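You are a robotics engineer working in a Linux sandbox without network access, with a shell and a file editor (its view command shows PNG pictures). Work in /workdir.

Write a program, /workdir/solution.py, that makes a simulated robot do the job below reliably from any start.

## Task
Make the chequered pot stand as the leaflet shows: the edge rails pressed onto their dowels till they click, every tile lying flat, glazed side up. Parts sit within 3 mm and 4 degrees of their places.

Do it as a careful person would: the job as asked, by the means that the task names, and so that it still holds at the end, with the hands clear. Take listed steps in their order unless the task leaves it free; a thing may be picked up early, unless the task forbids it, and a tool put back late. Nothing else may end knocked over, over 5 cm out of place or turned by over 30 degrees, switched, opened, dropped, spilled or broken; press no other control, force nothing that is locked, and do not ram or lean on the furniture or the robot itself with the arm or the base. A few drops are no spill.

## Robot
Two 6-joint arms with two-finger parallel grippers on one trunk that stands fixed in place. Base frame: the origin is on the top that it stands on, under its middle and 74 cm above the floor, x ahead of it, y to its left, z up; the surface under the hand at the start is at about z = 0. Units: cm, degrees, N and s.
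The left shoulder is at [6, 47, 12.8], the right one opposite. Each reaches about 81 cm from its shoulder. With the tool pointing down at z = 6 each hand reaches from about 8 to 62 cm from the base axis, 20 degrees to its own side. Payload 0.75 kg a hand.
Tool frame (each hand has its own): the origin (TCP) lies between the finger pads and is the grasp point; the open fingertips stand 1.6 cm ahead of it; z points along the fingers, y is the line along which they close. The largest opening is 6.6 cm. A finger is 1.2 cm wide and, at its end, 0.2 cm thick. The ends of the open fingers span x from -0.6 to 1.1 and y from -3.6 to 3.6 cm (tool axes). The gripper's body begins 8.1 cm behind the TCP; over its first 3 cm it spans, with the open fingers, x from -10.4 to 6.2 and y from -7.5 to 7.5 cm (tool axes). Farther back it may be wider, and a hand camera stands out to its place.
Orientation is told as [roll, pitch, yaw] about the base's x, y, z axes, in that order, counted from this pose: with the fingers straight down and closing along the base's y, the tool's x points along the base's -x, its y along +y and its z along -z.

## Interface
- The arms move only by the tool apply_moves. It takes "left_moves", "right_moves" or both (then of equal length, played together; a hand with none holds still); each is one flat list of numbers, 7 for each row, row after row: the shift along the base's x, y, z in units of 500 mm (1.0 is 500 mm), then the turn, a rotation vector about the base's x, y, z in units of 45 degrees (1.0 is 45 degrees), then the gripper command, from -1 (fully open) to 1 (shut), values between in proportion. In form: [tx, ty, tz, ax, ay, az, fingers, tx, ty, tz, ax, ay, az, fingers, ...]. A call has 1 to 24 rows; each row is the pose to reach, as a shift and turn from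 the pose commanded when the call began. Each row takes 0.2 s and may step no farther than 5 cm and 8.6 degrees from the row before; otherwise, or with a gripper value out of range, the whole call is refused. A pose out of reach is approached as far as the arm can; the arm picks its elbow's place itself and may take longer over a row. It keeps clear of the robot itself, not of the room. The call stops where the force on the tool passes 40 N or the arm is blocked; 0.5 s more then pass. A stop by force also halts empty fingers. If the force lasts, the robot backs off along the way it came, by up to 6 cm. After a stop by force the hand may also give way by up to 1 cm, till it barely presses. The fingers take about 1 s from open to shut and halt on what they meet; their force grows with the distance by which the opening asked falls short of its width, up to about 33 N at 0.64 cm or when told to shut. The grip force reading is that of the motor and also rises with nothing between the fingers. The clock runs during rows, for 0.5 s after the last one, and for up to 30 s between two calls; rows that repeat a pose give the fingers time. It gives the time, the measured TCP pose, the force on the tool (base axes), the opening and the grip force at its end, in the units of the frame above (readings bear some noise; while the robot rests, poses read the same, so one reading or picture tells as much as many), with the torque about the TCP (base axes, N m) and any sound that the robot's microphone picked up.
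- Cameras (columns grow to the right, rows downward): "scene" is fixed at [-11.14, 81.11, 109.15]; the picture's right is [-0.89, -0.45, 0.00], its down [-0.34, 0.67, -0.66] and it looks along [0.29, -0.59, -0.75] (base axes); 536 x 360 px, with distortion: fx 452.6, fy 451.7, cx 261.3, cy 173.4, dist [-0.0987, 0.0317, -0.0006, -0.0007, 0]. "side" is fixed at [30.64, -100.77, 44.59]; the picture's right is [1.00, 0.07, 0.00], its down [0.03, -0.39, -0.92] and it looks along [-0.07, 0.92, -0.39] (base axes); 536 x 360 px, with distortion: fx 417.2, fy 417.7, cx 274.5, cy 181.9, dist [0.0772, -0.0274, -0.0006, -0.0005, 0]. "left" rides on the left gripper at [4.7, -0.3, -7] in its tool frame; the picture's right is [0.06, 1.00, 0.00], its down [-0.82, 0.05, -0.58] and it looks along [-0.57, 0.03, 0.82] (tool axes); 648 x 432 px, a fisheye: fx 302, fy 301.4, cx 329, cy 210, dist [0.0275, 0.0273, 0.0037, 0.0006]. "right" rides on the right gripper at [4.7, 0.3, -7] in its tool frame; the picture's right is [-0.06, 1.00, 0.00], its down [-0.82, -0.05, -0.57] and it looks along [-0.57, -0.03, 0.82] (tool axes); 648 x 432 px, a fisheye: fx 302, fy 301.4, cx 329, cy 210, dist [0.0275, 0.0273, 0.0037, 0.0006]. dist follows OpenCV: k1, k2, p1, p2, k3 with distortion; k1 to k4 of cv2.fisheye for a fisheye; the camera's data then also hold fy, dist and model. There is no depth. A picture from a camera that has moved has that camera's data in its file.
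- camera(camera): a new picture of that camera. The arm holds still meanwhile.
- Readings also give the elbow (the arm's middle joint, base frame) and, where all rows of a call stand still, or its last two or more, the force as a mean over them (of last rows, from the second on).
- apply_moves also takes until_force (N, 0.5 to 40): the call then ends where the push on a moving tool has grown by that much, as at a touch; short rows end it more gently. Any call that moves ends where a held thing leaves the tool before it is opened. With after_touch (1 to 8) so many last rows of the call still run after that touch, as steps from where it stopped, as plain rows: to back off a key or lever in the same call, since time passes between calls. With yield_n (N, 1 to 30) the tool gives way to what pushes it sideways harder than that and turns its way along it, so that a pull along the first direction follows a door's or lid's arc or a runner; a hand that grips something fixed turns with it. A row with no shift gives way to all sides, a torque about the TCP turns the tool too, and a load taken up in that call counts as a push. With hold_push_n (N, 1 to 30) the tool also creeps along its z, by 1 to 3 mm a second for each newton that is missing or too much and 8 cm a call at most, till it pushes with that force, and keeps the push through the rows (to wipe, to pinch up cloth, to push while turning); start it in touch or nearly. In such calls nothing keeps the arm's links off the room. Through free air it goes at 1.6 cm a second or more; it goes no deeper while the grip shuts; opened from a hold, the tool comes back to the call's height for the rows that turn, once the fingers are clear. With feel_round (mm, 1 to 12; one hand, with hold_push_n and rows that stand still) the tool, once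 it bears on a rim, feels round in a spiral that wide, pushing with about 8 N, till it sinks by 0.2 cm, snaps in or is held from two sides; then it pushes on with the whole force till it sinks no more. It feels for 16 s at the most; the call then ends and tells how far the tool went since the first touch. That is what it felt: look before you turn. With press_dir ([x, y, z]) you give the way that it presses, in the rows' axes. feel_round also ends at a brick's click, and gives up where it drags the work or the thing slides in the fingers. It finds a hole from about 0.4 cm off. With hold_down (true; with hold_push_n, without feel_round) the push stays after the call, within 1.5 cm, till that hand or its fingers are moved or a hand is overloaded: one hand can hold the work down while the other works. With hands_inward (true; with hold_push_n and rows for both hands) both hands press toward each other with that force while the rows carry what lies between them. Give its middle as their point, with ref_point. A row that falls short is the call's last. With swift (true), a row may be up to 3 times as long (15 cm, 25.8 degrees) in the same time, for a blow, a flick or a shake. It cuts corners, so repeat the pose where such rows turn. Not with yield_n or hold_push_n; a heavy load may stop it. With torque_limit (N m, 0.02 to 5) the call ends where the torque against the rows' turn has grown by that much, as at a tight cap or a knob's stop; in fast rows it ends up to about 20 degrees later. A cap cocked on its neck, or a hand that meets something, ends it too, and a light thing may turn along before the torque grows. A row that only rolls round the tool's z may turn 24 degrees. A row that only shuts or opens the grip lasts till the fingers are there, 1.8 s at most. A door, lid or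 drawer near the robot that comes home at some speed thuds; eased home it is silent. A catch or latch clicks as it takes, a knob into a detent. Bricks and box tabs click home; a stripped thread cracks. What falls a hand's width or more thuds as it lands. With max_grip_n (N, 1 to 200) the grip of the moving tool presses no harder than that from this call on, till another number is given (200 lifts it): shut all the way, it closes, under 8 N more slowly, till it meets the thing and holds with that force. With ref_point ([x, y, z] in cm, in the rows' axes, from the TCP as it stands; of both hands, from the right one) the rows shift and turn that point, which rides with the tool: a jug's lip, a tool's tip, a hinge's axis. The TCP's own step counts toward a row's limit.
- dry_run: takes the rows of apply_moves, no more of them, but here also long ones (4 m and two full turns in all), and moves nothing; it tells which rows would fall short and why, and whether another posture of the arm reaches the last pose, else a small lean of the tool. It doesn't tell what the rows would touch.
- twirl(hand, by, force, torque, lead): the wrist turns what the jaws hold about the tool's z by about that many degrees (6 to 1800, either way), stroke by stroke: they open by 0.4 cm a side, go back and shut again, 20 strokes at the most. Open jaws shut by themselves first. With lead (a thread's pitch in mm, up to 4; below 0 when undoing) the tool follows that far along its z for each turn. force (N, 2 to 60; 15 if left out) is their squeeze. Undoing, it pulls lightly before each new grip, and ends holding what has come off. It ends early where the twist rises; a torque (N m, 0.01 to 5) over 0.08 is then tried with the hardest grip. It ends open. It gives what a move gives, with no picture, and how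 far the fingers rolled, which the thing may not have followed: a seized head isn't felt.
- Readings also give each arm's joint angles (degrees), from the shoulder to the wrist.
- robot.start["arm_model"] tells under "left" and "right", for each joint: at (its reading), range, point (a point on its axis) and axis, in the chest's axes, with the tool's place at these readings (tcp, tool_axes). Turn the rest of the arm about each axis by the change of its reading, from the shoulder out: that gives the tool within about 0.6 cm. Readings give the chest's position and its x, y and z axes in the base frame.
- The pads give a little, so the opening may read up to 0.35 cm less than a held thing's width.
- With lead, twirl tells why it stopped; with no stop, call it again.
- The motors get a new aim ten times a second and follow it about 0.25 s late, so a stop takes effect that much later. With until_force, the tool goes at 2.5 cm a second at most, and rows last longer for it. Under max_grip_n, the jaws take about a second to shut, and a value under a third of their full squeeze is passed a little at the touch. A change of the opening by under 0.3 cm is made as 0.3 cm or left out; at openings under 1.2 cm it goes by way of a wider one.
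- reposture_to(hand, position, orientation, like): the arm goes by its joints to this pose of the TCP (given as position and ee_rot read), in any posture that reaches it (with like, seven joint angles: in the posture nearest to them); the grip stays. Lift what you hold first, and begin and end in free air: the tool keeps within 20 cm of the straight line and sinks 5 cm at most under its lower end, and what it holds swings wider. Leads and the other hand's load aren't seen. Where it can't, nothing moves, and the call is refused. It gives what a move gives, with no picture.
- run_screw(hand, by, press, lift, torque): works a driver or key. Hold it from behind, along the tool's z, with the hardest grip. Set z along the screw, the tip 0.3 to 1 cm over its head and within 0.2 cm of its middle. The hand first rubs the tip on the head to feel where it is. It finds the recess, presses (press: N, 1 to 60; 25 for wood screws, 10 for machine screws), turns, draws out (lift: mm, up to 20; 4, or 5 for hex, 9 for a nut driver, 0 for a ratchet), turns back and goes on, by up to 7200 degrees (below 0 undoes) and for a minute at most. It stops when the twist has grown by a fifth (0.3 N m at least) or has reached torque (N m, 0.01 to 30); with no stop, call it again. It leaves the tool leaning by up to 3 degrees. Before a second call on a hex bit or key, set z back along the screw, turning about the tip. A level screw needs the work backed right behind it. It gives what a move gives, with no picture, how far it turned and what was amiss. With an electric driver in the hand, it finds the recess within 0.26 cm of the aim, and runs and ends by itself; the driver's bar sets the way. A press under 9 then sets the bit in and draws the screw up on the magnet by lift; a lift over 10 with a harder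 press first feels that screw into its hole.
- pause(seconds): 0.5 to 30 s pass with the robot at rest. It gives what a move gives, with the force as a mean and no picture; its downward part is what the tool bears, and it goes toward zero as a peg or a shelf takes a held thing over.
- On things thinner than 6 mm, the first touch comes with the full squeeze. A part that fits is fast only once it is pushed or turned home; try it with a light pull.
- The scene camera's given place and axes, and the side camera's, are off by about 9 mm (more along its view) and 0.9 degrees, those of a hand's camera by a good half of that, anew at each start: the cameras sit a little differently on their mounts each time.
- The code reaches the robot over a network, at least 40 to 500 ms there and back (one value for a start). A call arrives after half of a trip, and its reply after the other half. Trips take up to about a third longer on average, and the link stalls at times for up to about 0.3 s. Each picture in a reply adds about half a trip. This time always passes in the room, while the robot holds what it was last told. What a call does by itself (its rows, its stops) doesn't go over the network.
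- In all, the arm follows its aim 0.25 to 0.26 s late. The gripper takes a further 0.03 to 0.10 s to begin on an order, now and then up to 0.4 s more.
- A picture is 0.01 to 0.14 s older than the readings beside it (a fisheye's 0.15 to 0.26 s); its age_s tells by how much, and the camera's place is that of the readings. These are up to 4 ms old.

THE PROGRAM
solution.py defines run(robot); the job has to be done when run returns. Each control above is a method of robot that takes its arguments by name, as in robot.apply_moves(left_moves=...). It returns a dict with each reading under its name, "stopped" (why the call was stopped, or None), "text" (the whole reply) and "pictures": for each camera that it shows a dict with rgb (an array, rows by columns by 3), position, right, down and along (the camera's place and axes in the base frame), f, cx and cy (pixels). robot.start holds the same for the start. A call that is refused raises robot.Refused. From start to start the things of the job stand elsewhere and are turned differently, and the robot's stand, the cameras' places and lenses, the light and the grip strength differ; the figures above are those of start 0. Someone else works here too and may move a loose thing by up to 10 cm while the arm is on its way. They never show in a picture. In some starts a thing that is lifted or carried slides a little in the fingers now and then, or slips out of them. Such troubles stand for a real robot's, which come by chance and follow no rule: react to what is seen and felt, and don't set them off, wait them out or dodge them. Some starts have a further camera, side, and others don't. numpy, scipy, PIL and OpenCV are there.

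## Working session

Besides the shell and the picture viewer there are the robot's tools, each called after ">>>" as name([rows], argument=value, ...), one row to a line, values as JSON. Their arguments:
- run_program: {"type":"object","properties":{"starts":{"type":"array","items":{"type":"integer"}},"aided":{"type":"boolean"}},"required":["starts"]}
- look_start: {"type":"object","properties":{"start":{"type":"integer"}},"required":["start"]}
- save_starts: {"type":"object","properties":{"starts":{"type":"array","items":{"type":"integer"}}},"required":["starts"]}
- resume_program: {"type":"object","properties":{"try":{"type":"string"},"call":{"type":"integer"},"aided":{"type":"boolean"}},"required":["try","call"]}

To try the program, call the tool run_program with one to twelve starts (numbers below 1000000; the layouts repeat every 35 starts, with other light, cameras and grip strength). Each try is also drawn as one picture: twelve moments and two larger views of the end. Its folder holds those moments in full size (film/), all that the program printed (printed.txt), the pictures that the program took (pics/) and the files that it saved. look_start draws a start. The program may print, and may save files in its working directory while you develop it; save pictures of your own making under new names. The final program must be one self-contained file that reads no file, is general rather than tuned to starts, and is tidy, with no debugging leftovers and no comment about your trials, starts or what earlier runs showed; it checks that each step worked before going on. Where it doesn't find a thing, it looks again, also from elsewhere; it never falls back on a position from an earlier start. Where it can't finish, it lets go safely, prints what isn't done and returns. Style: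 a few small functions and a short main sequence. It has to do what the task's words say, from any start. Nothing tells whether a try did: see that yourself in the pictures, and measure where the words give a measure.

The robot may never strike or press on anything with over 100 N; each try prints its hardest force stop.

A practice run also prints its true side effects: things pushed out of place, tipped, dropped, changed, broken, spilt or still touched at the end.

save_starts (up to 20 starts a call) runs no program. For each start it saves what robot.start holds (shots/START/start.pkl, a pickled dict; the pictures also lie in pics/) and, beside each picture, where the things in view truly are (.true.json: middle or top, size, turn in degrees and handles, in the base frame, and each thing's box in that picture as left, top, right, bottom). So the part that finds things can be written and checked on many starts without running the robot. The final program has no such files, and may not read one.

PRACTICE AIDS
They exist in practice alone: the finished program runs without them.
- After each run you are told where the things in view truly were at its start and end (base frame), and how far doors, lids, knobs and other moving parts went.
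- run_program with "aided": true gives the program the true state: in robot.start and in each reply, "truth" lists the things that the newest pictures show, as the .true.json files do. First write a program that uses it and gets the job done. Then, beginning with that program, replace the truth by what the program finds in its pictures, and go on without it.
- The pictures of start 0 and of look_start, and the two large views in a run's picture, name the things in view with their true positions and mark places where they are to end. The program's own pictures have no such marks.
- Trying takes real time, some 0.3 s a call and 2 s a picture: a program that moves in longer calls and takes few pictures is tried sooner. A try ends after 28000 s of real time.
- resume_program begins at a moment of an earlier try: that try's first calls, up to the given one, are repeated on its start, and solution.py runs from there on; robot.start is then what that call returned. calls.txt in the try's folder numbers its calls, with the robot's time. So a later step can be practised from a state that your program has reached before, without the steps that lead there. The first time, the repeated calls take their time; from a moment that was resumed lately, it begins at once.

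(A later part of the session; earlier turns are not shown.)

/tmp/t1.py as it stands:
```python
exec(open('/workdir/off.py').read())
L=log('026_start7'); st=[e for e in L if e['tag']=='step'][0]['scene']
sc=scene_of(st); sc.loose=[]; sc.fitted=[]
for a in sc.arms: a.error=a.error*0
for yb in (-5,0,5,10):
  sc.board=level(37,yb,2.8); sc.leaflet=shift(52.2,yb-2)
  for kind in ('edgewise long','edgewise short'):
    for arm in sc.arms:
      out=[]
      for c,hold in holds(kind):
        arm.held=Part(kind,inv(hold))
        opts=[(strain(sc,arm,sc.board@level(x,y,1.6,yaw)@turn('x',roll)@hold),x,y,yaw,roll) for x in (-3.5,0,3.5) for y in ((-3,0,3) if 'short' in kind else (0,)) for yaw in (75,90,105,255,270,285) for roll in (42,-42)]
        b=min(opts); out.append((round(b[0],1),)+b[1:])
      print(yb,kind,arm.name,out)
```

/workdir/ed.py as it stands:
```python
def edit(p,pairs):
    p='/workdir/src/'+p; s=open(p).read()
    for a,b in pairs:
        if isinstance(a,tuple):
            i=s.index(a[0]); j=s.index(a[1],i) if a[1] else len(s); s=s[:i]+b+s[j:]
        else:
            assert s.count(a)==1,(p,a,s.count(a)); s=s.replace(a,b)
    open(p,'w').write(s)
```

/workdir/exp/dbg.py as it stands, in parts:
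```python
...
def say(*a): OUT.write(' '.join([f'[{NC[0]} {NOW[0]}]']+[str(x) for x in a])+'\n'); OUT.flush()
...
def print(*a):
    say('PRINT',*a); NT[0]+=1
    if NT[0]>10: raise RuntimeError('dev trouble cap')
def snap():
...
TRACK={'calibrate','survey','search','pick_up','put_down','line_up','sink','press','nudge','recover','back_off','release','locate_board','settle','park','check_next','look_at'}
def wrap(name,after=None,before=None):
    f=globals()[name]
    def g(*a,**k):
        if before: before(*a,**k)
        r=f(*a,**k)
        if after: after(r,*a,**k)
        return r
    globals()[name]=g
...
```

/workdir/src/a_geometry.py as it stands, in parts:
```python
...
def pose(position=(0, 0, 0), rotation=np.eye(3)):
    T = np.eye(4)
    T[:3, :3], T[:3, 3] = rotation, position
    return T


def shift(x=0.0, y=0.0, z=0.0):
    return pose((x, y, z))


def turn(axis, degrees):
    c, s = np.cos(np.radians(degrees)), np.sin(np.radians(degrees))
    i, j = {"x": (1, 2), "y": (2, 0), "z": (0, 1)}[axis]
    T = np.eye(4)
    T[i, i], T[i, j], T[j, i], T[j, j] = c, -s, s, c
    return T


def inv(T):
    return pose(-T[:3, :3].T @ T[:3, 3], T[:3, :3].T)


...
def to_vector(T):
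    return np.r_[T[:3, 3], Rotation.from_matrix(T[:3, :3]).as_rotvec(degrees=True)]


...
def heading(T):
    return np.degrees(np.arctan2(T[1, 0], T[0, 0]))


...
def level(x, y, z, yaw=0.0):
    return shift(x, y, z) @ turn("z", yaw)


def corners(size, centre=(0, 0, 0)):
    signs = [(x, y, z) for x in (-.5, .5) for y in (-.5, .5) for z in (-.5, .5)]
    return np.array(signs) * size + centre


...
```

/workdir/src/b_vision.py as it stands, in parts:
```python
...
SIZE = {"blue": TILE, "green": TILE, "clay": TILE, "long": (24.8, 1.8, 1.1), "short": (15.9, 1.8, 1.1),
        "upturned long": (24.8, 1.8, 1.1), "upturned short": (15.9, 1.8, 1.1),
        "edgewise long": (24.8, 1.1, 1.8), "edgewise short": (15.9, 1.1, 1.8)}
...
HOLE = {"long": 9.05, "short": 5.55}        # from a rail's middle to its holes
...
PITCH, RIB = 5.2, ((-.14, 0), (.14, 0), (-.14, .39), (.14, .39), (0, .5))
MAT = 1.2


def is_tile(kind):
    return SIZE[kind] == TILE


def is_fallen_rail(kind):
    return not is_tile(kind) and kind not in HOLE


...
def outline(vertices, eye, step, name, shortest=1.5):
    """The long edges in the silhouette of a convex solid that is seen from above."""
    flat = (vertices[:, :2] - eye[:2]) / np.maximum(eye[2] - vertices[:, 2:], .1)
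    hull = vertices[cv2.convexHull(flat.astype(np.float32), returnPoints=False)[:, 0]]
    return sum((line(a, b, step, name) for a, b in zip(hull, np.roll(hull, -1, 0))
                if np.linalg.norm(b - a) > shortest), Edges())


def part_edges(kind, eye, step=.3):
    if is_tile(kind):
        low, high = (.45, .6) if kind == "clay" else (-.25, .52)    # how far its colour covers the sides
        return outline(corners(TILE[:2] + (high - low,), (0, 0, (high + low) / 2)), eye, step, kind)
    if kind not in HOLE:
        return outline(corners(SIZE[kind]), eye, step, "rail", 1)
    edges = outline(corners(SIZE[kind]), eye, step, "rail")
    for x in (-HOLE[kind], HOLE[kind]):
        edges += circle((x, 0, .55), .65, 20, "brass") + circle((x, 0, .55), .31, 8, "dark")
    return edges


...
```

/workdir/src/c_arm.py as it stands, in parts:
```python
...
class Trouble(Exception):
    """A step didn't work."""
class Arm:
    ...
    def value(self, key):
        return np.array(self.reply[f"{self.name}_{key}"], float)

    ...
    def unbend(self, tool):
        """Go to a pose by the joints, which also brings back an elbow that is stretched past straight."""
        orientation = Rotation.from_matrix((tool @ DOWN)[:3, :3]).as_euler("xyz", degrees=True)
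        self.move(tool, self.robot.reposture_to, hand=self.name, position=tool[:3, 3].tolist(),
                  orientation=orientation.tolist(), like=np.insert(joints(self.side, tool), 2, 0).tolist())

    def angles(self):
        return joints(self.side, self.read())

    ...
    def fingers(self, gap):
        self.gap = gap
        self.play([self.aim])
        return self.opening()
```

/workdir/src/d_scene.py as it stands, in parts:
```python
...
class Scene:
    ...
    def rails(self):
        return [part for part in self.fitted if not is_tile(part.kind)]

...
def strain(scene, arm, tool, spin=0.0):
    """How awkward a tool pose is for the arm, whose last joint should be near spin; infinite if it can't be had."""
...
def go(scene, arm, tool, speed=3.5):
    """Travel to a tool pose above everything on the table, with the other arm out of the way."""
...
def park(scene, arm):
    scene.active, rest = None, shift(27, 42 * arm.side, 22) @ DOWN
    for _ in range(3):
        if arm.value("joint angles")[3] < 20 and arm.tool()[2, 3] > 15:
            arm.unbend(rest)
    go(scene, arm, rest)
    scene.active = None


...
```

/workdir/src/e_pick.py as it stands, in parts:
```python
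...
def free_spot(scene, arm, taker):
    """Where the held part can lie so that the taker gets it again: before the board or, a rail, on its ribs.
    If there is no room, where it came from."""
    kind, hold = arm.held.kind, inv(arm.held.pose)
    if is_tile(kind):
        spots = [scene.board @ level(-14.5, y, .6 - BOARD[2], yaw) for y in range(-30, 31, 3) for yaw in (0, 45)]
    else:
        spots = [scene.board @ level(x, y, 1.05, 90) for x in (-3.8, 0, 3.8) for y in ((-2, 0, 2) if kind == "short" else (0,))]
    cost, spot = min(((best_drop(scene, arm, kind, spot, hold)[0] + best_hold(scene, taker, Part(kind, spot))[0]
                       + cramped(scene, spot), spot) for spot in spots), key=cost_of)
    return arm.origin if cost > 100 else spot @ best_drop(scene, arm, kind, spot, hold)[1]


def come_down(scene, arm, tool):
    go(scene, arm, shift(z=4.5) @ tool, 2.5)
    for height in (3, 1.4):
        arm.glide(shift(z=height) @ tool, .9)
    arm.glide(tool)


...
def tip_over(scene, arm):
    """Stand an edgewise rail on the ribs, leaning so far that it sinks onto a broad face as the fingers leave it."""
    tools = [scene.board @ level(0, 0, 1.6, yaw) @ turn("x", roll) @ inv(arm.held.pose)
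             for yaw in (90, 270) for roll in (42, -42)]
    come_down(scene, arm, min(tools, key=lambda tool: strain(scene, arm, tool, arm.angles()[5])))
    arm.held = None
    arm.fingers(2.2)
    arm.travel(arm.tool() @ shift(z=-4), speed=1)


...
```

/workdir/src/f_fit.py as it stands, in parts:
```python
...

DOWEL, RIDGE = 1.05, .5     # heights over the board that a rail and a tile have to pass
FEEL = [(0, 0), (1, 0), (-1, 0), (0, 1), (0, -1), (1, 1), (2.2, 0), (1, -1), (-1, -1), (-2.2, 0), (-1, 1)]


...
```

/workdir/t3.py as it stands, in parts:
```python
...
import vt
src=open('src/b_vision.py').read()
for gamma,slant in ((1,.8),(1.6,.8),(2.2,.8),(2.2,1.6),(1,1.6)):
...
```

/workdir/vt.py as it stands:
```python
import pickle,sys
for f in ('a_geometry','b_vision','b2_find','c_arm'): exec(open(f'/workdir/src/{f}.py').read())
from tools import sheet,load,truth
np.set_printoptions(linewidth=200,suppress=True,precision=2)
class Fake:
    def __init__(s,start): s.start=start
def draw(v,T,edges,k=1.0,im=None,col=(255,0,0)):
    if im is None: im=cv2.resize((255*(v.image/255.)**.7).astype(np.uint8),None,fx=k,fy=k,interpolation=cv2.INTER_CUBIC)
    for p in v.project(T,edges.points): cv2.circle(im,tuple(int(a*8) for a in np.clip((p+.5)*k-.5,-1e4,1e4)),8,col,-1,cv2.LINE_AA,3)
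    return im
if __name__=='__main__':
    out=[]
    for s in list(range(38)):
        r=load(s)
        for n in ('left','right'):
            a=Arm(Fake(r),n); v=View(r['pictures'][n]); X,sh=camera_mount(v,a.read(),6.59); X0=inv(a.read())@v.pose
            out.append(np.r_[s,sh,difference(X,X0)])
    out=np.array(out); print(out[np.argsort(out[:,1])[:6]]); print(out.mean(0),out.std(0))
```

```bash
cd /workdir && sed -i "s/for x in (-3.5,0,3.5) for y in ((-3,0,3) if 'short' in kind else (0,))/for x in (0,) for y in (0,)/; s/out.append((round(b\[0\],1),)+b\[1:\])/out.append((float(round(b[0],1)),)+b[3:])/" /tmp/t1.py && python3 /tmp/t1.py
```

```text
-5 edgewise long right [(1.0, 75, -42), (1.2, 90, -42), (1.0, 75, -42), (1.0, 75, -42), (0.9, 75, -42), (1.1, 75, -42)]
-5 edgewise long left [(1.7, 255, 42), (3.6, 105, -42), (1.2, 255, 42), (0.9, 255, 42), (0.9, 255, 42), (0.9, 270, 42)]
-5 edgewise short right [(1.0, 75, -42), (1.0, 75, -42), (1.1, 75, -42), (1.0, 75, -42)]
-5 edgewise short left [(1.2, 255, 42), (1.2, 255, 42), (0.9, 270, 42), (0.9, 255, 42)]
0 edgewise long right [(1.3, 90, -42), (1.2, 105, -42), (1.2, 90, -42), (1.0, 90, -42), (0.9, 90, -42), (0.9, 75, -42)]
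0 edgewise long left [(1.3, 270, 42), (1.2, 255, 42), (1.2, 270, 42), (1.0, 270, 42), (0.9, 270, 42), (0.9, 285, 42)]
0 edgewise short right [(1.2, 90, -42), (1.1, 90, -42), (0.9, 75, -42), (1.1, 90, -42)]
0 edgewise short left [(1.2, 270, 42), (1.1, 270, 42), (0.9, 285, 42), (1.1, 270, 42)]
5 edgewise long right [(1.7, 105, -42), (3.6, 255, 42), (1.2, 105, -42), (0.9, 105, -42), (0.9, 105, -42), (0.9, 90, -42)]
5 edgewise long left [(1.0, 285, 42), (1.2, 270, 42), (1.0, 285, 42), (1.0, 285, 42), (0.9, 285, 42), (1.1, 285, 42)]
5 edgewise short right [(1.2, 105, -42), (1.2, 105, -42), (0.9, 90, -42), (0.9, 105, -42)]
5 edgewise short left [(1.0, 285, 42), (1.0, 285, 42), (1.1, 285, 42), (1.0, 285, 42)]
10 edgewise long right [(4.7, 285, 42), (4.9, 255, 42), (3.7, 285, 42), (4.3, 285, 42), (inf, 75, -42), (1.2, 105, -42)]
10 edgewise long left [(1.0, 90, 42), (0.9, 90, 42), (1.1, 285, 42), (1.0, 105, 42), (1.0, 105, 42), (0.9, 285, -42)]
10 edgewise short right [(3.7, 285, 42), (4.4, 285, 42), (1.2, 105, -42), (3.3, 105, -42)]
10 edgewise short left [(1.1, 285, 42), (1.1, 285, 42), (0.9, 285, -42), (1.1, 105, 42)]
```

```bash
cd /workdir && cat > /tmp/e.py <<'E'
from ed import edit
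edit('e_pick.py',[
('''        spots = [scene.board @ level(x, y, 1.05, 90) for x in (-3.8, 0, 3.8) for y in ((-2, 0, 2) if kind == "short" else (0,))]
''','''        spots = [scene.board @ level(x, y, RIDGE + SIZE[kind][2] / 2, 90)
                 for x in (-3.8, 0, 3.8) for y in ((-2, 0, 2) if kind.endswith("short") else (0,))]
'''),
('''             for yaw in (90, 270) for roll in (42, -42)]
    come_down(scene, arm, min(tools, key=lambda tool: strain(scene, arm, tool, arm.angles()[5])))
''','''             for yaw in (75, 90, 105, 255, 270, 285) for roll in (42, -42)]
    cost, tool = min(((strain(scene, arm, tool, arm.angles()[5]), tool) for tool in tools), key=cost_of)
    if cost == np.inf:
        raise Trouble(f"the {arm.name} arm can't tip the rail over")
    come_down(scene, arm, tool)
'''),
])
edit('b_vision.py',[
('''    if kind not in HOLE:
        return outline(corners(SIZE[kind]), eye, step, "rail", 1)''','''    if is_fallen_rail(kind):
        return outline(corners(SIZE[kind]), eye, step, "rail", 1)'''),
('''MAT = 1.2
''','''DOWEL, RIDGE = 1.05, .5                     # heights over the board that a rail and a tile have to pass
MAT = 1.2
'''),
])
edit('f_fit.py',[('''DOWEL, RIDGE = 1.05, .5     # heights over the board that a rail and a tile have to pass
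''','')])
edit('d_scene.py',[('''    for _ in range(3):
        if arm.value("joint angles")[3] < 20 and arm.tool()[2, 3] > 15:
            arm.unbend(rest)
''','''    for above in (4, 0, 8):
        if arm.value("joint angles")[3] < 20 and arm.tool()[2, 3] > 15:
            arm.unbend(shift(z=above) @ rest)
''')])
E
python3 /tmp/e.py; grep -n "REPOSTURE\|PRINT" runs/026_start9/out.txt | cut -c1-700
```

```text
1:[1 2.8] REPOSTURE {'hand': 'left', 'position': [27.0, 42.0, 22.0], 'orientation': [0.0, -1.2722218725854067e-14, 0.0], 'like': [13.392497753751101, -27.269638652133587, 0.0, 117.6800252936081, -1.6252555975924207e-15, 89.5896133585255, 13.3924977537511]} time: 5.7 | left_position: [37.43, 7.13, 26.81] | left_ee_rot: [-1.9, -1.4, 0.0] | left_force: [2.8, -5.3, 4.1] | left_torque: [-0.21, -0.16, 0.04] | left_opening: 6.61 | left_gripper_force: 0.2 | left_joint angles: [51.7, 49.2, 0.0, 1.8, 0.2, 126.6, 51.7] | left_elbow: [22.5, 26.11, 27.91] | right_position: [26.99, -41.97, 22.0] | right_ee_rot: [-0.1, 0.6, -0.1] | right_force: [4.5, 0.7, 4.0] | right_torque: [-0.15, 0.26, 0.02] | right_op
2:[1 2.8] REPOSTURE {'hand': 'left', 'position': [27.0, 42.0, 22.0], 'orientation': [0.0, -1.2722218725854067e-14, 0.0], 'like': [13.392497753751101, -27.269638652133587, 0.0, 117.6800252936081, -1.6252555975924207e-15, 89.5896133585255, 13.3924977537511]} time: 6.6 | left_position: [37.43, 7.13, 26.83] | left_ee_rot: [-2.0, -1.4, 0.0] | left_force: [3.1, -4.6, 3.1] | left_torque: [-0.17, -0.2, 0.05] | left_opening: 6.61 | left_gripper_force: 0.1 | left_joint angles: [51.7, 49.2, 0.0, 1.7, 0.2, 126.6, 51.7] | left_elbow: [22.5, 26.11, 27.91] | right_position: [26.99, -41.97, 21.99] | right_ee_rot: [-0.1, 0.6, -0.1] | right_force: [4.3, 1.8, 2.5] | right_torque: [-0.14, 0.16,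 -0.03] | right_o
3:[1 2.8] REPOSTURE {'hand': 'left', 'position': [27.0, 42.0, 22.0], 'orientation': [0.0, -1.2722218725854067e-14, 0.0], 'like': [13.392497753751101, -27.269638652133587, 0.0, 117.6800252936081, -1.6252555975924207e-15, 89.5896133585255, 13.3924977537511]} time: 7.4 | left_position: [37.43, 7.14, 26.84] | left_ee_rot: [-2.0, -1.4, 0.0] | left_force: [2.3, -3.3, 2.5] | left_torque: [-0.17, -0.13, 0.04] | left_opening: 6.61 | left_gripper_force: 0.2 | left_joint angles: [51.7, 49.2, 0.0, 1.7, 0.2, 126.7, 51.7] | left_elbow: [22.5, 26.11, 27.91] | right_position: [26.98, -41.98, 21.98] | right_ee_rot: [-0.1, 0.6, -0.1] | right_force: [4.1, 2.7, 1.8] | right_torque: [-0.09, 0.16, -0.01] | right_
5:[2 13.4] PRINT Setback: stopped in row 24 (left hand): the arm was blocked; the commanded pose is now the measured one.
6:[4 15.7] REPOSTURE {'hand': 'left', 'position': [27.0, 42.0, 22.0], 'orientation': [0.0, -1.2722218725854067e-14, 0.0], 'like': [13.392497753751101, -27.269638652133587, 0.0, 117.6800252936081, -1.6252555975924207e-15, 89.5896133585255, 13.3924977537511]} time: 18.8 | left_position: [27.12, 41.88, 21.59] | left_ee_rot: [0.2, 1.3, 0.0] | left_force: [7.1, -1.5, 4.0] | left_torque: [0.03, 0.26, 0.04] | left_opening: 6.61 | left_gripper_force: 0.0 | left_joint angles: [13.5, -26.0, 0.0, 117.6, 0.1, 89.8, 13.5] | left_elbow: [-1.61, 48.8, 42.38] | right_position: [26.95, -42.06, 21.94] | right_ee_rot: [0.0, 0.7, -0.2] | right_force: [0.1, 0.7, 1.9] | right_torque: [-0.14, 0.21, 0.0] | right_op
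118:[487 907.6] PRINT All rails have clicked and all tiles lie flat.
```

```bash
cd /workdir && cat > /tmp/e.py <<'E'
from ed import edit
edit('d_scene.py',[('''    for above in (4, 0, 8):
        if arm.value("joint angles")[3] < 20 and arm.tool()[2, 3] > 15:
            arm.unbend(shift(z=above) @ rest)
''','''    if arm.value("joint angles")[3] < 20 and arm.tool()[2, 3] > 15:
        arm.unbend(rest)
''')])
E
python3 /tmp/e.py
sed -i 's/if NT\[0\]>10:/if NT[0]>CAP[0]:/; s/if R\[.time.\]>2000:/if R["time"]>CAP[1]:/; s/^NT=\[0\]/NT=[0]; CAP=[10,2000]/' exp/dbg.py
cat >> exp/dbg.py <<'E'
def rails_near(): return [(t['name'][:7],t['centre'],t['yaw'],t['tilt']) for t in TRUTH[0] or [] if 'rail' in t['name']]
wrap('study',lambda r,s,p:say('  STUDY',p.kind,'->',r.kind,to_vector(r.pose),'heading',round(heading(r.pose)),rails_near()))
wrap('tip_over',lambda r,s,a:say('  TIPPED'))
wrap('swing_over',lambda r,s,p:say('  SWUNG'))
wrap('right_rail',lambda r,s,p:say('  RIGHTED',[(q.kind,q.pose[:3,3]) for q in s.loose if not is_tile(q.kind)],rails_near()))
TRACK|={'study','tip_over','swing_over','right_rail'}
E
cat > exp/e10.py <<'E'
# drop experiment for rails
CAP[:]=[14,2500]
RNG=[None]; DROPS=[3]
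_fit_rail=fit_rail
def fit_rail(scene,arm,place):
    if RNG[0] is None: RNG[0]=np.random.default_rng(int(abs(arm.robot.start['left_position'][0])*100)+SEED)
    r=RNG[0]
    if DROPS[0]>0 and r.random()<.75:
        DROPS[0]-=1
        for _ in range(500):
            roll=r.choice([-1,1])*r.uniform(*ROLL)
            T=scene.board@level(r.uniform(-12,6),r.uniform(-5,24)*(1 if r.random()<.8 else -1),r.uniform(5,8),r.uniform(50,130)+180*r.integers(2))@turn('x',roll)
            if strain(scene,arm,T@inv(arm.held.pose),arm.angles()[5])<3: break
        go(scene,arm,T@inv(arm.held.pose),2.5); arm.held=None; arm.fingers(4)
        say('DROPPED',place.kind,to_vector(inv(scene.board)@T)[:3],round(roll))
        raise Trouble('dev drop')
    _fit_rail(scene,arm,place)
_assemble=assemble
def assemble(scene):
    if len(scene.rails())==4: return False
    return _assemble(scene)
SEED=0; ROLL=(25,50)
E
./mk.sh exp/dbg.py exp/e10.py
```

```text
1773 solution.py
```

>>> run_program(starts=[27,29,30,31], aided=true)

```text
start 27: the program ran to its end; ended at 543 s after 235 calls; force stops 0; side effects: none; picture: runs/027_start27/film.png
truly, at the start (base frame, cm): blue tile middle [18.4, 11.2, 1.6], turned -29.0 degrees; green tile middle [34.9, 46.6, 1.6], turned -15.0 degrees; blue tile middle [17.8, -3.8, 1.4], turned 79.0 degrees; green tile middle [23.3, -19.5, 1.8], turned -122.0 degrees; blue tile middle [33.7, 36.9, 1.8], turned -61.0 degrees; green tile middle [33.0, -39.0, 1.8], turned 60.0 degrees; blue tile middle [31.2, -30.2, 1.8], turned 10.0 degrees; green tile middle [16.8, 36.1, 1.3], turned -148.0 degrees; blue tile middle [32.5, 25.5, 1.8], turned -91.0 degrees; green tile middle [32.4, -16.7, 1.8], turned 170.0 degrees; blue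 tile middle [25.7, -41.0, 1.5], turned 175.0 degrees; green tile middle [8.0, 18.4, 0.6], turned 78.0 degrees; long edge rail middle [41.5, 32.8, 1.8], turned -90.0 degrees; long edge rail middle [47.0, 32.8, 1.8], turned -90.0 degrees; short edge rail middle [41.5, -27.0, 1.8], turned 0.0 degrees; short edge rail middle [47.0, -27.0, 1.8], turned 0.0 degrees
truly, at the end (base frame, cm): blue tile middle [18.4, 11.2, 1.6], turned -28.0 degrees; green tile middle [34.9, 46.7, 1.6], turned -15.0 degrees; blue tile middle [17.8, -3.8, 1.4], turned 79.0 degrees; green tile middle [23.3, -19.5, 1.8], turned -122.0 degrees; blue tile middle [33.7, 36.9, 1.8], turned -61.0 degrees; green tile middle [33.0, -39.0, 1.8], turned 60.0 degrees; blue tile middle [31.2, -30.2, 1.8], turned 10.0 degrees; green tile middle [16.8, 36.1, 1.3], turned -148.0 degrees; blue tile middle [32.5, 25.5, 1.8], turned -91.0 degrees; green tile middle [32.4, -16.7, 1.8], turned 170.0 degrees; blue tile middle [25.7, -41.1, 1.4], turned 175.0 degrees; green tile middle [8.0, 18.4, 0.6], turned 78.0 degrees; long edge rail middle [28.1, 5.1, 3.4], turned -90.0 degrees; long edge rail middle [33.3, 25.3, 3.4], turned 100.0 degrees; short edge rail middle [41.5, -27.0, 1.8], turned 0.0 degrees; short edge rail middle [47.0, -27.0, 1.8], turned 0.0 degrees

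start 29: the program ran to its end; ended at 708 s after 284 calls; force stops 0; side effects: none; picture: runs/027_start29/film.png
truly, at the start (base frame, cm): blue tile middle [12.9, 11.3, 0.6], turned -59.0 degrees; green tile middle [33.3, 36.9, 1.5], turned -84.0 degrees; blue tile middle [18.7, -11.1, 1.7], turned 99.0 degrees; green tile middle [16.0, -25.7, 1.2], turned 129.0 degrees; blue tile middle [32.5, 23.5, 1.8], turned -87.0 degrees; green tile middle [44.7, -49.9, 1.8], turned -107.0 degrees; blue tile middle [33.1, -42.7, 1.8], turned -32.0 degrees; green tile middle [5.9, 23.1, 0.6], turned 143.0 degrees; blue tile middle [32.5, 15.5, 1.8], turned -91.0 degrees; green tile middle [32.5, -29.5, 1.8], turned -92.0 degrees; blue tile middle [26.6, -51.3, 1.4], turned 170.0 degrees; green tile middle [21.5, 4.5, 1.8], turned -123.0 degrees; long edge rail middle [41.5, 22.8, 1.8], turned -90.0 degrees; long edge rail middle [47.0, 22.8, 1.8], turned -90.0 degrees; short edge rail middle [41.5, -37.0, 1.8], turned 0.0 degrees; short edge rail middle [47.0, -37.0, 1.8], turned 0.0 degrees
truly, at the end (base frame, cm): blue tile middle [12.9, 11.3, 0.6], turned -59.0 degrees; green tile middle [33.3, 36.9, 1.5], turned -85.0 degrees; blue tile middle [18.6, -11.2, 1.7], turned 97.0 degrees; green tile middle [15.9, -25.7, 1.2], turned 128.0 degrees; blue tile middle [32.5, 23.5, 1.8], turned -87.0 degrees; green tile middle [44.7, -49.9, 1.8], turned -107.0 degrees; blue tile middle [33.1, -42.7, 1.8], turned -32.0 degrees; green tile middle [5.9, 23.1, 0.6], turned 143.0 degrees; blue tile middle [32.5, 15.5, 1.8], turned -91.0 degrees; green tile middle [32.5, -29.5, 1.8], turned -92.0 degrees; blue tile middle [26.6, -51.4, 1.4], turned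 171.0 degrees; green tile middle [21.5, 4.5, 1.8], turned -123.0 degrees; long edge rail middle [41.5, 22.8, 1.8], turned -90.0 degrees; long edge rail middle [31.5, -0.3, 3.8], turned 91.0 degrees; short edge rail middle [39.1, -33.6, 2.8], turned 6.0 degrees; short edge rail middle [32.2, -11.7, 4.9], turned 3.0 degrees

start 30: the program ran to its end; ended at 660 s after 298 calls; force stops 0; side effects: none; picture: runs/027_start30/film.png
truly, at the start (base frame, cm): blue tile middle [19.2, 6.1, 1.8], turned -76.0 degrees; green tile middle [35.4, 30.2, 1.8], turned -51.0 degrees; blue tile middle [22.5, -11.1, 1.8], turned -93.0 degrees; green tile middle [22.4, -24.4, 1.8], turned 20.0 degrees; blue tile middle [35.6, 22.3, 1.8], turned -178.0 degrees; green tile middle [41.9, -49.0, 1.8], turned -180.0 degrees; blue tile middle [33.6, -45.9, 1.8], turned 24.0 degrees; green tile middle [17.9, 15.6, 1.5], turned 111.0 degrees; blue tile middle [32.5, 15.5, 1.8], turned -91.0 degrees; green tile middle [32.5, -29.5, 1.8], turned -92.0 degrees; blue tile middle [9.3, -27.0, 0.6], turned -170.0 degrees; green tile middle [17.6, 36.5, 1.3], turned 151.0 degrees; long edge rail middle [41.5, 22.8, 1.8], turned -90.0 degrees; long edge rail middle [47.0, 22.8, 1.8], turned -90.0 degrees; short edge rail middle [41.5, -37.0, 1.8], turned 0.0 degrees; short edge rail middle [47.0, -37.0, 1.8], turned 0.0 degrees
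truly, at the end (base frame, cm): blue tile middle [19.2, 6.1, 1.8], turned -76.0 degrees; green tile middle [35.4, 30.2, 1.8], turned -51.0 degrees; blue tile middle [22.5, -11.1, 1.8], turned -93.0 degrees; green tile middle [22.4, -24.4, 1.8], turned 20.0 degrees; blue tile middle [35.6, 22.3, 1.8], turned -178.0 degrees; green tile middle [41.9, -49.0, 1.8], turned -180.0 degrees; blue tile middle [33.6, -45.9, 1.8], turned 24.0 degrees; green tile middle [17.9, 15.6, 1.5], turned 111.0 degrees; blue tile middle [32.5, 15.5, 1.8], turned -91.0 degrees; green tile middle [32.5, -29.5, 1.8], turned -92.0 degrees; blue tile middle [9.3, -27.0, 0.6], turned -170.0 degrees; green tile middle [17.6, 36.5, 1.3], turned 151.0 degrees; long edge rail middle [37.6, -5.0, 4.1], turned -106.0 degrees; long edge rail middle [33.9, 19.0, 3.0], turned -73.0 degrees; short edge rail middle [41.5, -37.0, 1.8], turned 0.0 degrees; short edge rail middle [46.8, -36.5, 1.8], turned 0.0 degrees

start 31: the program ran to its end; ended at 704 s after 277 calls; force stops 0; side effects: none; picture: runs/027_start31/film.png
truly, at the start (base frame, cm): blue tile middle [20.7, 38.4, 1.8], turned 151.0 degrees; green tile middle [33.2, 44.4, 1.8], turned 106.0 degrees; blue tile middle [24.5, -30.6, 1.8], turned -55.0 degrees; green tile middle [8.6, -18.5, 0.6], turned 13.0 degrees; blue tile middle [32.5, 33.5, 1.8], turned -88.0 degrees; green tile middle [40.6, -41.2, 1.5], turned 21.0 degrees; blue tile middle [32.1, -41.1, 1.4], turned 179.0 degrees; green tile middle [24.4, 22.2, 1.8], turned -83.0 degrees; blue tile middle [36.4, 26.0, 1.8], turned 92.0 degrees; green tile middle [32.5, -19.5, 1.8], turned -92.0 degrees; blue tile middle [21.7, -4.6, 1.8], turned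 52.0 degrees; green tile middle [17.5, 25.8, 1.3], turned 88.0 degrees; long edge rail middle [41.5, 32.8, 1.8], turned -90.0 degrees; long edge rail middle [47.0, 32.8, 1.8], turned -90.0 degrees; short edge rail middle [41.5, -27.0, 1.8], turned 0.0 degrees; short edge rail middle [47.0, -27.0, 1.8], turned 0.0 degrees
truly, at the end (base frame, cm): blue tile middle [20.7, 38.4, 1.8], turned 151.0 degrees; green tile middle [33.2, 44.4, 1.8], turned 106.0 degrees; blue tile middle [24.5, -30.6, 1.8], turned -55.0 degrees; green tile middle [8.6, -18.5, 0.6], turned 13.0 degrees; blue tile middle [32.5, 33.5, 1.8], turned -88.0 degrees; green tile middle [40.6, -41.2, 1.5], turned 21.0 degrees; blue tile middle [32.1, -41.1, 1.4], turned 179.0 degrees; green tile middle [24.4, 22.2, 1.8], turned -82.0 degrees; blue tile middle [36.4, 26.0, 1.8], turned 92.0 degrees; green tile middle [32.5, -19.5, 1.8], turned -92.0 degrees; blue tile middle [21.7, -4.6, 1.8], turned 52.0 degrees; green tile middle [17.5, 25.8, 1.3], turned 89.0 degrees; long edge rail middle [35.5, 9.0, 3.8], turned 106.0 degrees; long edge rail middle [28.1, 4.9, 3.4], turned 90.0 degrees; short edge rail middle [41.5, -27.0, 1.8], turned 0.0 degrees; short edge rail middle [47.0, -27.0, 1.8], turned 0.0 degrees
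```

```bash
cd /workdir; for s in 27 29; do echo == $s; grep -vE 'calib' runs/027_start$s/out.txt | cut -c1-260; done
```

```text
== 27
[44 94.2] survey {'blue': 6, 'green': 6, 'clay': 0, 'long': 2, 'short': 2, 'upturned long': 0, 'upturned short': 0, 'edgewise long': 0, 'edgewise short': 0}
[44 94.2] JOB left long [46.85 32.78  1.71] tilt 1 -> [-8.9  0. ] lean 8 x 3.6
[54 116.5]   held pic 22 tilt was 1 [ 0.17 -0.   -0.04  0.12 -0.21  0.19] bite 0.65 1.67
[57 127.4] DROPPED long [-3.24 20.32  6.74] 30
[57 127.4] PRINT Setback: dev drop.
[62 136.5]  look_round left [34. 29. 45.] {'blue': 6, 'green': 6, 'clay': 0, 'long': 1, 'short': 2, 'upturned long': 0, 'upturned short': 0, 'edgewise long': 0, 'edgewise short': 0}
[62 136.5] JOB left long [41.33 32.75  1.89] tilt 0 -> [-8.9  0. ] lean 8 x 3.6
[72 156.9]   held pic 27 tilt was 0 [ 0.19  0.02 -0.01  1.33 -0.05 -0.04] bite 0.67 1.67
[83 185.5]   lined [ 0.    0.04  0.08 -0.18  0.04 -0.25]
[87 189.9]   sink True steps 4 depth 0.7 [-0.04 -0.17 -0.77] [-5.4  8.7  1. ]
[93 195.3]   inspect pic 30 [ 0.02 -0.13  0.18  0.03  0.11 -0.77] truth long  [28.1, 5.1, 3.5] yaw -90.0 tilt 0
[99 205.8]    !! snap 
[100 207.2]   pressed 0 1 [-2.1, 6.0, 17.4]
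[103 215.3]  look_round left [38  2 90] {'blue': 6, 'green': 6, 'clay': 0, 'long': 0, 'short': 2, 'upturned long': 0, 'upturned short': 0, 'edgewise long': 0, 'edgewise short': 0}
[105 222.1]  look_round left [38 20 45] {'blue': 6, 'green': 6, 'clay': 0, 'long': 0, 'short': 2, 'upturned long': 0, 'upturned short': 0, 'edgewise long': 0, 'edgewise short': 0}
[107 227.3]  look_round left [42 36 45] {'blue': 6, 'green': 6, 'clay': 0, 'long': 0, 'short': 2, 'upturned long': 0, 'upturned short': 0, 'edgewise long': 0, 'edgewise short': 0}
[109 232.6]  look_round left [26 42  0] {'blue': 6, 'green': 6, 'clay': 0, 'long': 0, 'short': 2, 'upturned long': 0, 'upturned short': 0, 'edgewise long': 0, 'edgewise short': 0}
[111 239.2]  look_round left [18 26 45] {'blue': 6, 'green': 6, 'clay': 0, 'long': 0, 'short': 2, 'upturned long': 0, 'upturned short': 0, 'edgewise long': 0, 'edgewise short': 0}
[113 244.4]  look_round left [16 10 45] {'blue': 6, 'green': 6, 'clay': 0, 'long': 0, 'short': 2, 'upturned long': 0, 'upturned short': 0, 'edgewise long': 0, 'edgewise short': 0}
[117 258.9]  look_round right [38 -2 90] {'blue': 6, 'green': 6, 'clay': 0, 'long': 0, 'short': 2, 'upturned long': 2, 'upturned short': 0, 'edgewise long': 0, 'edgewise short': 0}
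[119 265.8]  look_round right [ 38 -20  45] {'blue': 6, 'green': 6, 'clay': 0, 'long': 0, 'short': 2, 'upturned long': 4, 'upturned short': 0, 'edgewise long': 0, 'edgewise short': 0}
[121 270.9]  look_round right [ 42 -36  45] {'blue': 6, 'green': 6, 'clay': 0, 'long': 0, 'short': 2, 'upturned long': 4, 'upturned short': 0, 'edgewise long': 0, 'edgewise short': 0}
[123 275.8]  look_round right [ 26 -42   0] {'blue': 6, 'green': 6, 'clay': 0, 'long': 0, 'short': 2, 'upturned long': 4, 'upturned short': 0, 'edgewise long': 0, 'edgewise short': 0}
[125 281.9]  look_round right [ 18 -26  45] {'blue': 6, 'green': 6, 'clay': 0, 'long': 0, 'short': 2, 'upturned long': 4, 'upturned short': 0, 'edgewise long': 0, 'edgewise short': 0}
[127 286.5]  look_round right [ 16 -10  45] {'blue': 6, 'green': 6, 'clay': 0, 'long': 0, 'short': 2, 'upturned long': 4, 'upturned short': 0, 'edgewise long': 0, 'edgewise short': 0}
[129 292.2]  look_round right [14 -4  0] {'blue': 6, 'green': 6, 'clay': 0, 'long': 0, 'short': 2, 'upturned long': 4, 'upturned short': 0, 'edgewise long': 0, 'edgewise short': 0}
[131 299.6]  look_round right [ 26 -16  90] {'blue': 6, 'green': 6, 'clay': 0, 'long': 0, 'short': 2, 'upturned long': 4, 'upturned short': 0, 'edgewise long': 0, 'edgewise short': 0}
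[133 304.4]  look_round right [ 30 -28  90] {'blue': 6, 'green': 6, 'clay': 0, 'long': 0, 'short': 2, 'upturned long': 4, 'upturned short': 0, 'edgewise long': 0, 'edgewise short': 0}
[135 308.6]  look_round right [ 42 -24  90] {'blue': 6, 'green': 6, 'clay': 0, 'long': 0, 'short': 2, 'upturned long': 4, 'upturned short': 0, 'edgewise long': 0, 'edgewise short': 0}
[137 312.8]  look_round right [ 46 -16  90] {'blue': 6, 'green': 6, 'clay': 0, 'long': 0, 'short': 2, 'upturned long': 4, 'upturned short': 0, 'edgewise long': 0, 'edgewise short': 0}
[140 324.7]  look_round left [14  4  0] {'blue': 6, 'green': 6, 'clay': 0, 'long': 0, 'short': 2, 'upturned long': 4, 'upturned short': 0, 'edgewise long': 0, 'edgewise short': 0}
[142 331.3]  look_round left [26 16 90] {'blue': 6, 'green': 6, 'clay': 0, 'long': 0, 'short': 2, 'upturned long': 4, 'upturned short': 0, 'edgewise long': 0, 'edgewise short': 0}
[144 336.2]  look_round left [30 28 90] {'blue': 6, 'green': 6, 'clay': 0, 'long': 0, 'short': 2, 'upturned long': 4, 'upturned short': 0, 'edgewise long': 0, 'edgewise short': 0}
[146 340.8]  look_round left [42 24 90] {'blue': 6, 'green': 6, 'clay': 0, 'long': 0, 'short': 2, 'upturned long': 4, 'upturned short': 0, 'edgewise long': 0, 'edgewise short': 0}
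[148 345.4]  look_round left [46 16 90] {'blue': 6, 'green': 6, 'clay': 0, 'long': 0, 'short': 2, 'upturned long': 4, 'upturned short': 0, 'edgewise long': 0, 'edgewise short': 0}
[155 362.3] PRINT Setback: the upturned long rail isn't where it was.
[159 374.9]  look_round right [ 42. -26.  45.] {'blue': 6, 'green': 6, 'clay': 0, 'long': 0, 'short': 2, 'upturned long': 4, 'upturned short': 0, 'edgewise long': 0, 'edgewise short': 0}
[166 387.6]   STUDY upturned long -> upturned long [ 41.23 -31.64   1.89  -1.44  -0.96  89.97] heading 90 [('long ed', [28.1, 5.1, 3.4], -90.0, 0), ('long ed', [33.3, 25.3, 3.4], 100.0, 2), ('short e', [41.5, -27.0, 1.8], 0.0, 0), ('short e', [47.0, -27.0, 1.8
[169 399.4] PRINT Setback: the upturned long rail isn't where it was.
[172 404.0]  look_round right [ 41. -36.  45.] {'blue': 6, 'green': 6, 'clay': 0, 'long': 0, 'short': 2, 'upturned long': 3, 'upturned short': 0, 'edgewise long': 0, 'edgewise short': 0}
[179 416.9] PRINT Setback: the upturned long rail isn't where it was.
[183 428.4]  look_round right [ 36. -25.  45.] {'blue': 6, 'green': 6, 'clay': 0, 'long': 0, 'short': 2, 'upturned long': 4, 'upturned short': 0, 'edgewise long': 0, 'edgewise short': 0}
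[189 437.8] PRINT Setback: the upturned long rail isn't where it was.
[192 445.7]  look_round right [ 52. -30.  45.] {'blue': 6, 'green': 6, 'clay': 0, 'long': 0, 'short': 2, 'upturned long': 4, 'upturned short': 0, 'edgewise long': 0, 'edgewise short': 0}
[199 458.0] PRINT Setback: the upturned long rail isn't where it was.
[203 470.8]  look_round right [ 42. -25.  45.] {'blue': 6, 'green': 6, 'clay': 0, 'long': 0, 'short': 2, 'upturned long': 4, 'upturned short': 0, 'edgewise long': 0, 'edgewise short': 0}
[210 483.6] PRINT Setback: the upturned long rail isn't where it was.
[214 494.6]  look_round right [ 37. -25.  45.] {'blue': 6, 'green': 6, 'clay': 0, 'long': 0, 'short': 2, 'upturned long': 4, 'upturned short': 0, 'edgewise long': 0, 'edgewise short': 0}
[221 507.5]   STUDY upturned long -> upturned long [ 41.23 -31.57   1.9   -1.13  -0.49  89.98] heading 90 [('long ed', [28.1, 5.1, 3.4], -90.0, 0), ('long ed', [33.3, 25.3, 3.4], 100.0, 2), ('short e', [41.5, -27.0, 1.8], 0.0, 0), ('short e', [47.0, -27.0, 1.8
[224 519.1] PRINT Setback: the upturned long rail isn't where it was.
[227 523.7]  look_round right [ 41. -36.  45.] {'blue': 6, 'green': 6, 'clay': 0, 'long': 0, 'short': 2, 'upturned long': 3, 'upturned short': 0, 'edgewise long': 0, 'edgewise short': 0}
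[233 533.1] PRINT Setback: the upturned long rail isn't where it was.
[233 533.1] PRINT Giving up: the work doesn't get on.
[235 542.5] PRINT Not done: 6 x blue tile not fitted, 6 x green tile not fitted, 1 x long rail not fitted, 2 x short rail not fitted.
[235 542.5] END cpu 104
== 29
[44 100.4] survey {'blue': 6, 'green': 6, 'clay': 0, 'long': 2, 'short': 2, 'upturned long': 0, 'upturned short': 0, 'edgewise long': 0, 'edgewise short': 0}
[44 100.4] JOB left long [47.18 22.87  1.71] tilt 1 -> [-8.9  0. ] lean 20 x 3.9
[54 125.0]   held pic 22 tilt was 1 [-0.06 -0.    0.16 -1.19  0.05 -0.16] bite 0.84 1.68
[56 131.3] DROPPED long [-2.27 15.01  7.05] 45
[56 131.3] PRINT Setback: dev drop.
[61 140.8]  look_round left [34. 14. 45.] {'blue': 6, 'green': 6, 'clay': 0, 'long': 1, 'short': 2, 'upturned long': 1, 'upturned short': 0, 'edgewise long': 0, 'edgewise short': 0}
[68 158.8]   STUDY upturned long -> upturned long [ 32.61   7.87   3.17  -4.18  12.39 129.01] heading 130 [('long ed', [41.5, 22.8, 1.8], -90.0, 0), ('long ed', [32.3, 7.6, 3.4], -49.0, 171), ('short e', [41.5, -37.0, 1.8], 0.0, 0), ('short e', [47.0, -37.0, 1
[78 185.1]   held pic 30 tilt was 11 [ 0.21 -0.01  0.37  0.22 -0.35  0.24] bite 1.07 1.68
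[105 263.1]   SWUNG
[107 266.9]  look_round left [37. -5. 90.] {'blue': 6, 'green': 6, 'clay': 0, 'long': 2, 'short': 2, 'upturned long': 0, 'upturned short': 0, 'edgewise long': 0, 'edgewise short': 0}
[107 266.9]   RIGHTED [('long', array([41.67, 23.  ,  1.94])), ('short', array([ 41.09, -36.86,   1.84])), ('short', array([ 46.63, -37.04,   1.6 ])), ('long', array([36.68, -0.03,  3.64]))] [('long ed', [41.5, 22.8, 1.8], -90.0, 0), ('long ed', [36.7, -0.3, 3
[107 266.9] JOB right long [36.68 -0.03  3.64] tilt 0 -> [8.9 0. ] lean 20 x 3.9
[120 300.0]   held pic 35 tilt was 1 [-0.04 -0.01 -0.04  0.88  0.33  0.24] bite 0.62 1.68
[122 305.7] DROPPED long [-9.23 -2.2   6.64] -25
[122 305.7] PRINT Setback: dev drop.
[127 314.9]  look_round right [31. -9. 45.] {'blue': 6, 'green': 6, 'clay': 0, 'long': 1, 'short': 2, 'upturned long': 1, 'upturned short': 0, 'edgewise long': 1, 'edgewise short': 0}
[134 331.5]   STUDY upturned long -> upturned long [ 24.09  -8.88   2.96 -13.3   -5.67 127.91] heading 128 [('long ed', [41.5, 22.8, 1.8], -90.0, 0), ('long ed', [24.1, -9.2, 2.8], 129.0, 168), ('short e', [41.5, -37.0, 1.8], 0.0, 0), ('short e', [47.0, -37.0,
[144 356.4]   held pic 43 tilt was 12 [ 0.08 -0.04  0.16  0.52  0.59  0.66] bite 0.81 1.7
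[167 424.5]    !! None stopped in row 7 (left hand): the held thing left the tool; the commanded pose is now the measured one
[167 424.5] PRINT Setback: stopped in row 7 (left hand): the held thing left the tool; the commanded pose is now the measured one.
[172 433.9]  look_round left [33.  7. 45.] {'blue': 6, 'green': 6, 'clay': 0, 'long': 1, 'short': 2, 'upturned long': 0, 'upturned short': 0, 'edgewise long': 1, 'edgewise short': 0}
[179 451.1]   STUDY edgewise long -> upturned long [ 41.08 -36.2    1.72   3.45   3.67  89.15] heading 89 [('long ed', [41.5, 22.8, 1.8], -90.0, 0), ('long ed', [31.0, -0.2, 3.4], 98.0, 8), ('short e', [41.5, -37.0, 1.8], 0.0, 0), ('short e', [47.0, -37.0, 1.8
[188 470.8]   held pic 52 tilt was 0 [-0.14 -0.02  0.04 -0.65  1.32  0.14] bite 0.63 1.68
[190 474.6]    !! None stopped in row 7 (right hand): the held thing left the tool; the commanded pose is now the measured one
[190 474.6] PRINT Setback: stopped in row 7 (right hand): the held thing left the tool; the commanded pose is now the measured one.
[196 488.6]  look_round right [ 38. -25.  45.] {'blue': 6, 'green': 6, 'clay': 0, 'long': 1, 'short': 3, 'upturned long': 2, 'upturned short': 0, 'edgewise long': 0, 'edgewise short': 0}
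[202 499.6]   STUDY upturned long -> upturned long [ 46.66 -32.37   1.79  -0.63  -0.28  89.16] heading 89 [('long ed', [41.5, 22.8, 1.8], -90.0, 0), ('long ed', [31.0, -0.2, 3.4], 98.0, 8), ('short e', [39.9, -33.3, 2.8], 1.0, 8), ('short e', [47.0, -37.0, 1.8
[205 512.4] PRINT Setback: the upturned long rail isn't where it was.
[211 527.9]  look_round right [ 47. -28.  45.] {'blue': 6, 'green': 6, 'clay': 0, 'long': 1, 'short': 3, 'upturned long': 2, 'upturned short': 0, 'edgewise long': 0, 'edgewise short': 0}
[217 538.9]   STUDY upturned long -> upturned long [ 46.61 -38.32   1.77  -1.29  -0.82  89.15] heading 89 [('long ed', [41.5, 22.8, 1.8], -90.0, 0), ('long ed', [31.0, -0.2, 3.4], 98.0, 8), ('short e', [39.9, -33.3, 2.8], 1.0, 8), ('short e', [47.0, -37.0, 1.8
[227 563.7]   held pic 67 tilt was 1 [-0.06 -0.04  0.14 -0.84 -0.11  0.45] bite 0.83 1.7
[242 598.9] PRINT Setback: the fingers missed the upturned long rail.
[249 618.8]  look_round right [ 34. -24.  45.] {'blue': 6, 'green': 6, 'clay': 0, 'long': 1, 'short': 3, 'upturned long': 1, 'upturned short': 0, 'edgewise long': 0, 'edgewise short': 0}
[256 633.5] PRINT Setback: the upturned long rail isn't where it was.
[262 650.6]  look_round right [ 42. -34.  45.] {'blue': 6, 'green': 6, 'clay': 0, 'long': 1, 'short': 3, 'upturned long': 1, 'upturned short': 0, 'edgewise long': 0, 'edgewise short': 0}
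[269 665.4] PRINT Setback: the upturned long rail isn't where it was.
[275 683.2]  look_round right [ 33. -29.  45.] {'blue': 6, 'green': 6, 'clay': 0, 'long': 1, 'short': 3, 'upturned long': 1, 'upturned short': 0, 'edgewise long': 0, 'edgewise short': 0}
[282 698.0] PRINT Setback: the upturned long rail isn't where it was.
[282 698.0] PRINT Giving up: the work doesn't get on.
[284 708.0] PRINT Not done: 6 x blue tile not fitted, 6 x green tile not fitted, 2 x long rail not fitted, 2 x short rail not fitted.
[284 708.0] END cpu 62
```

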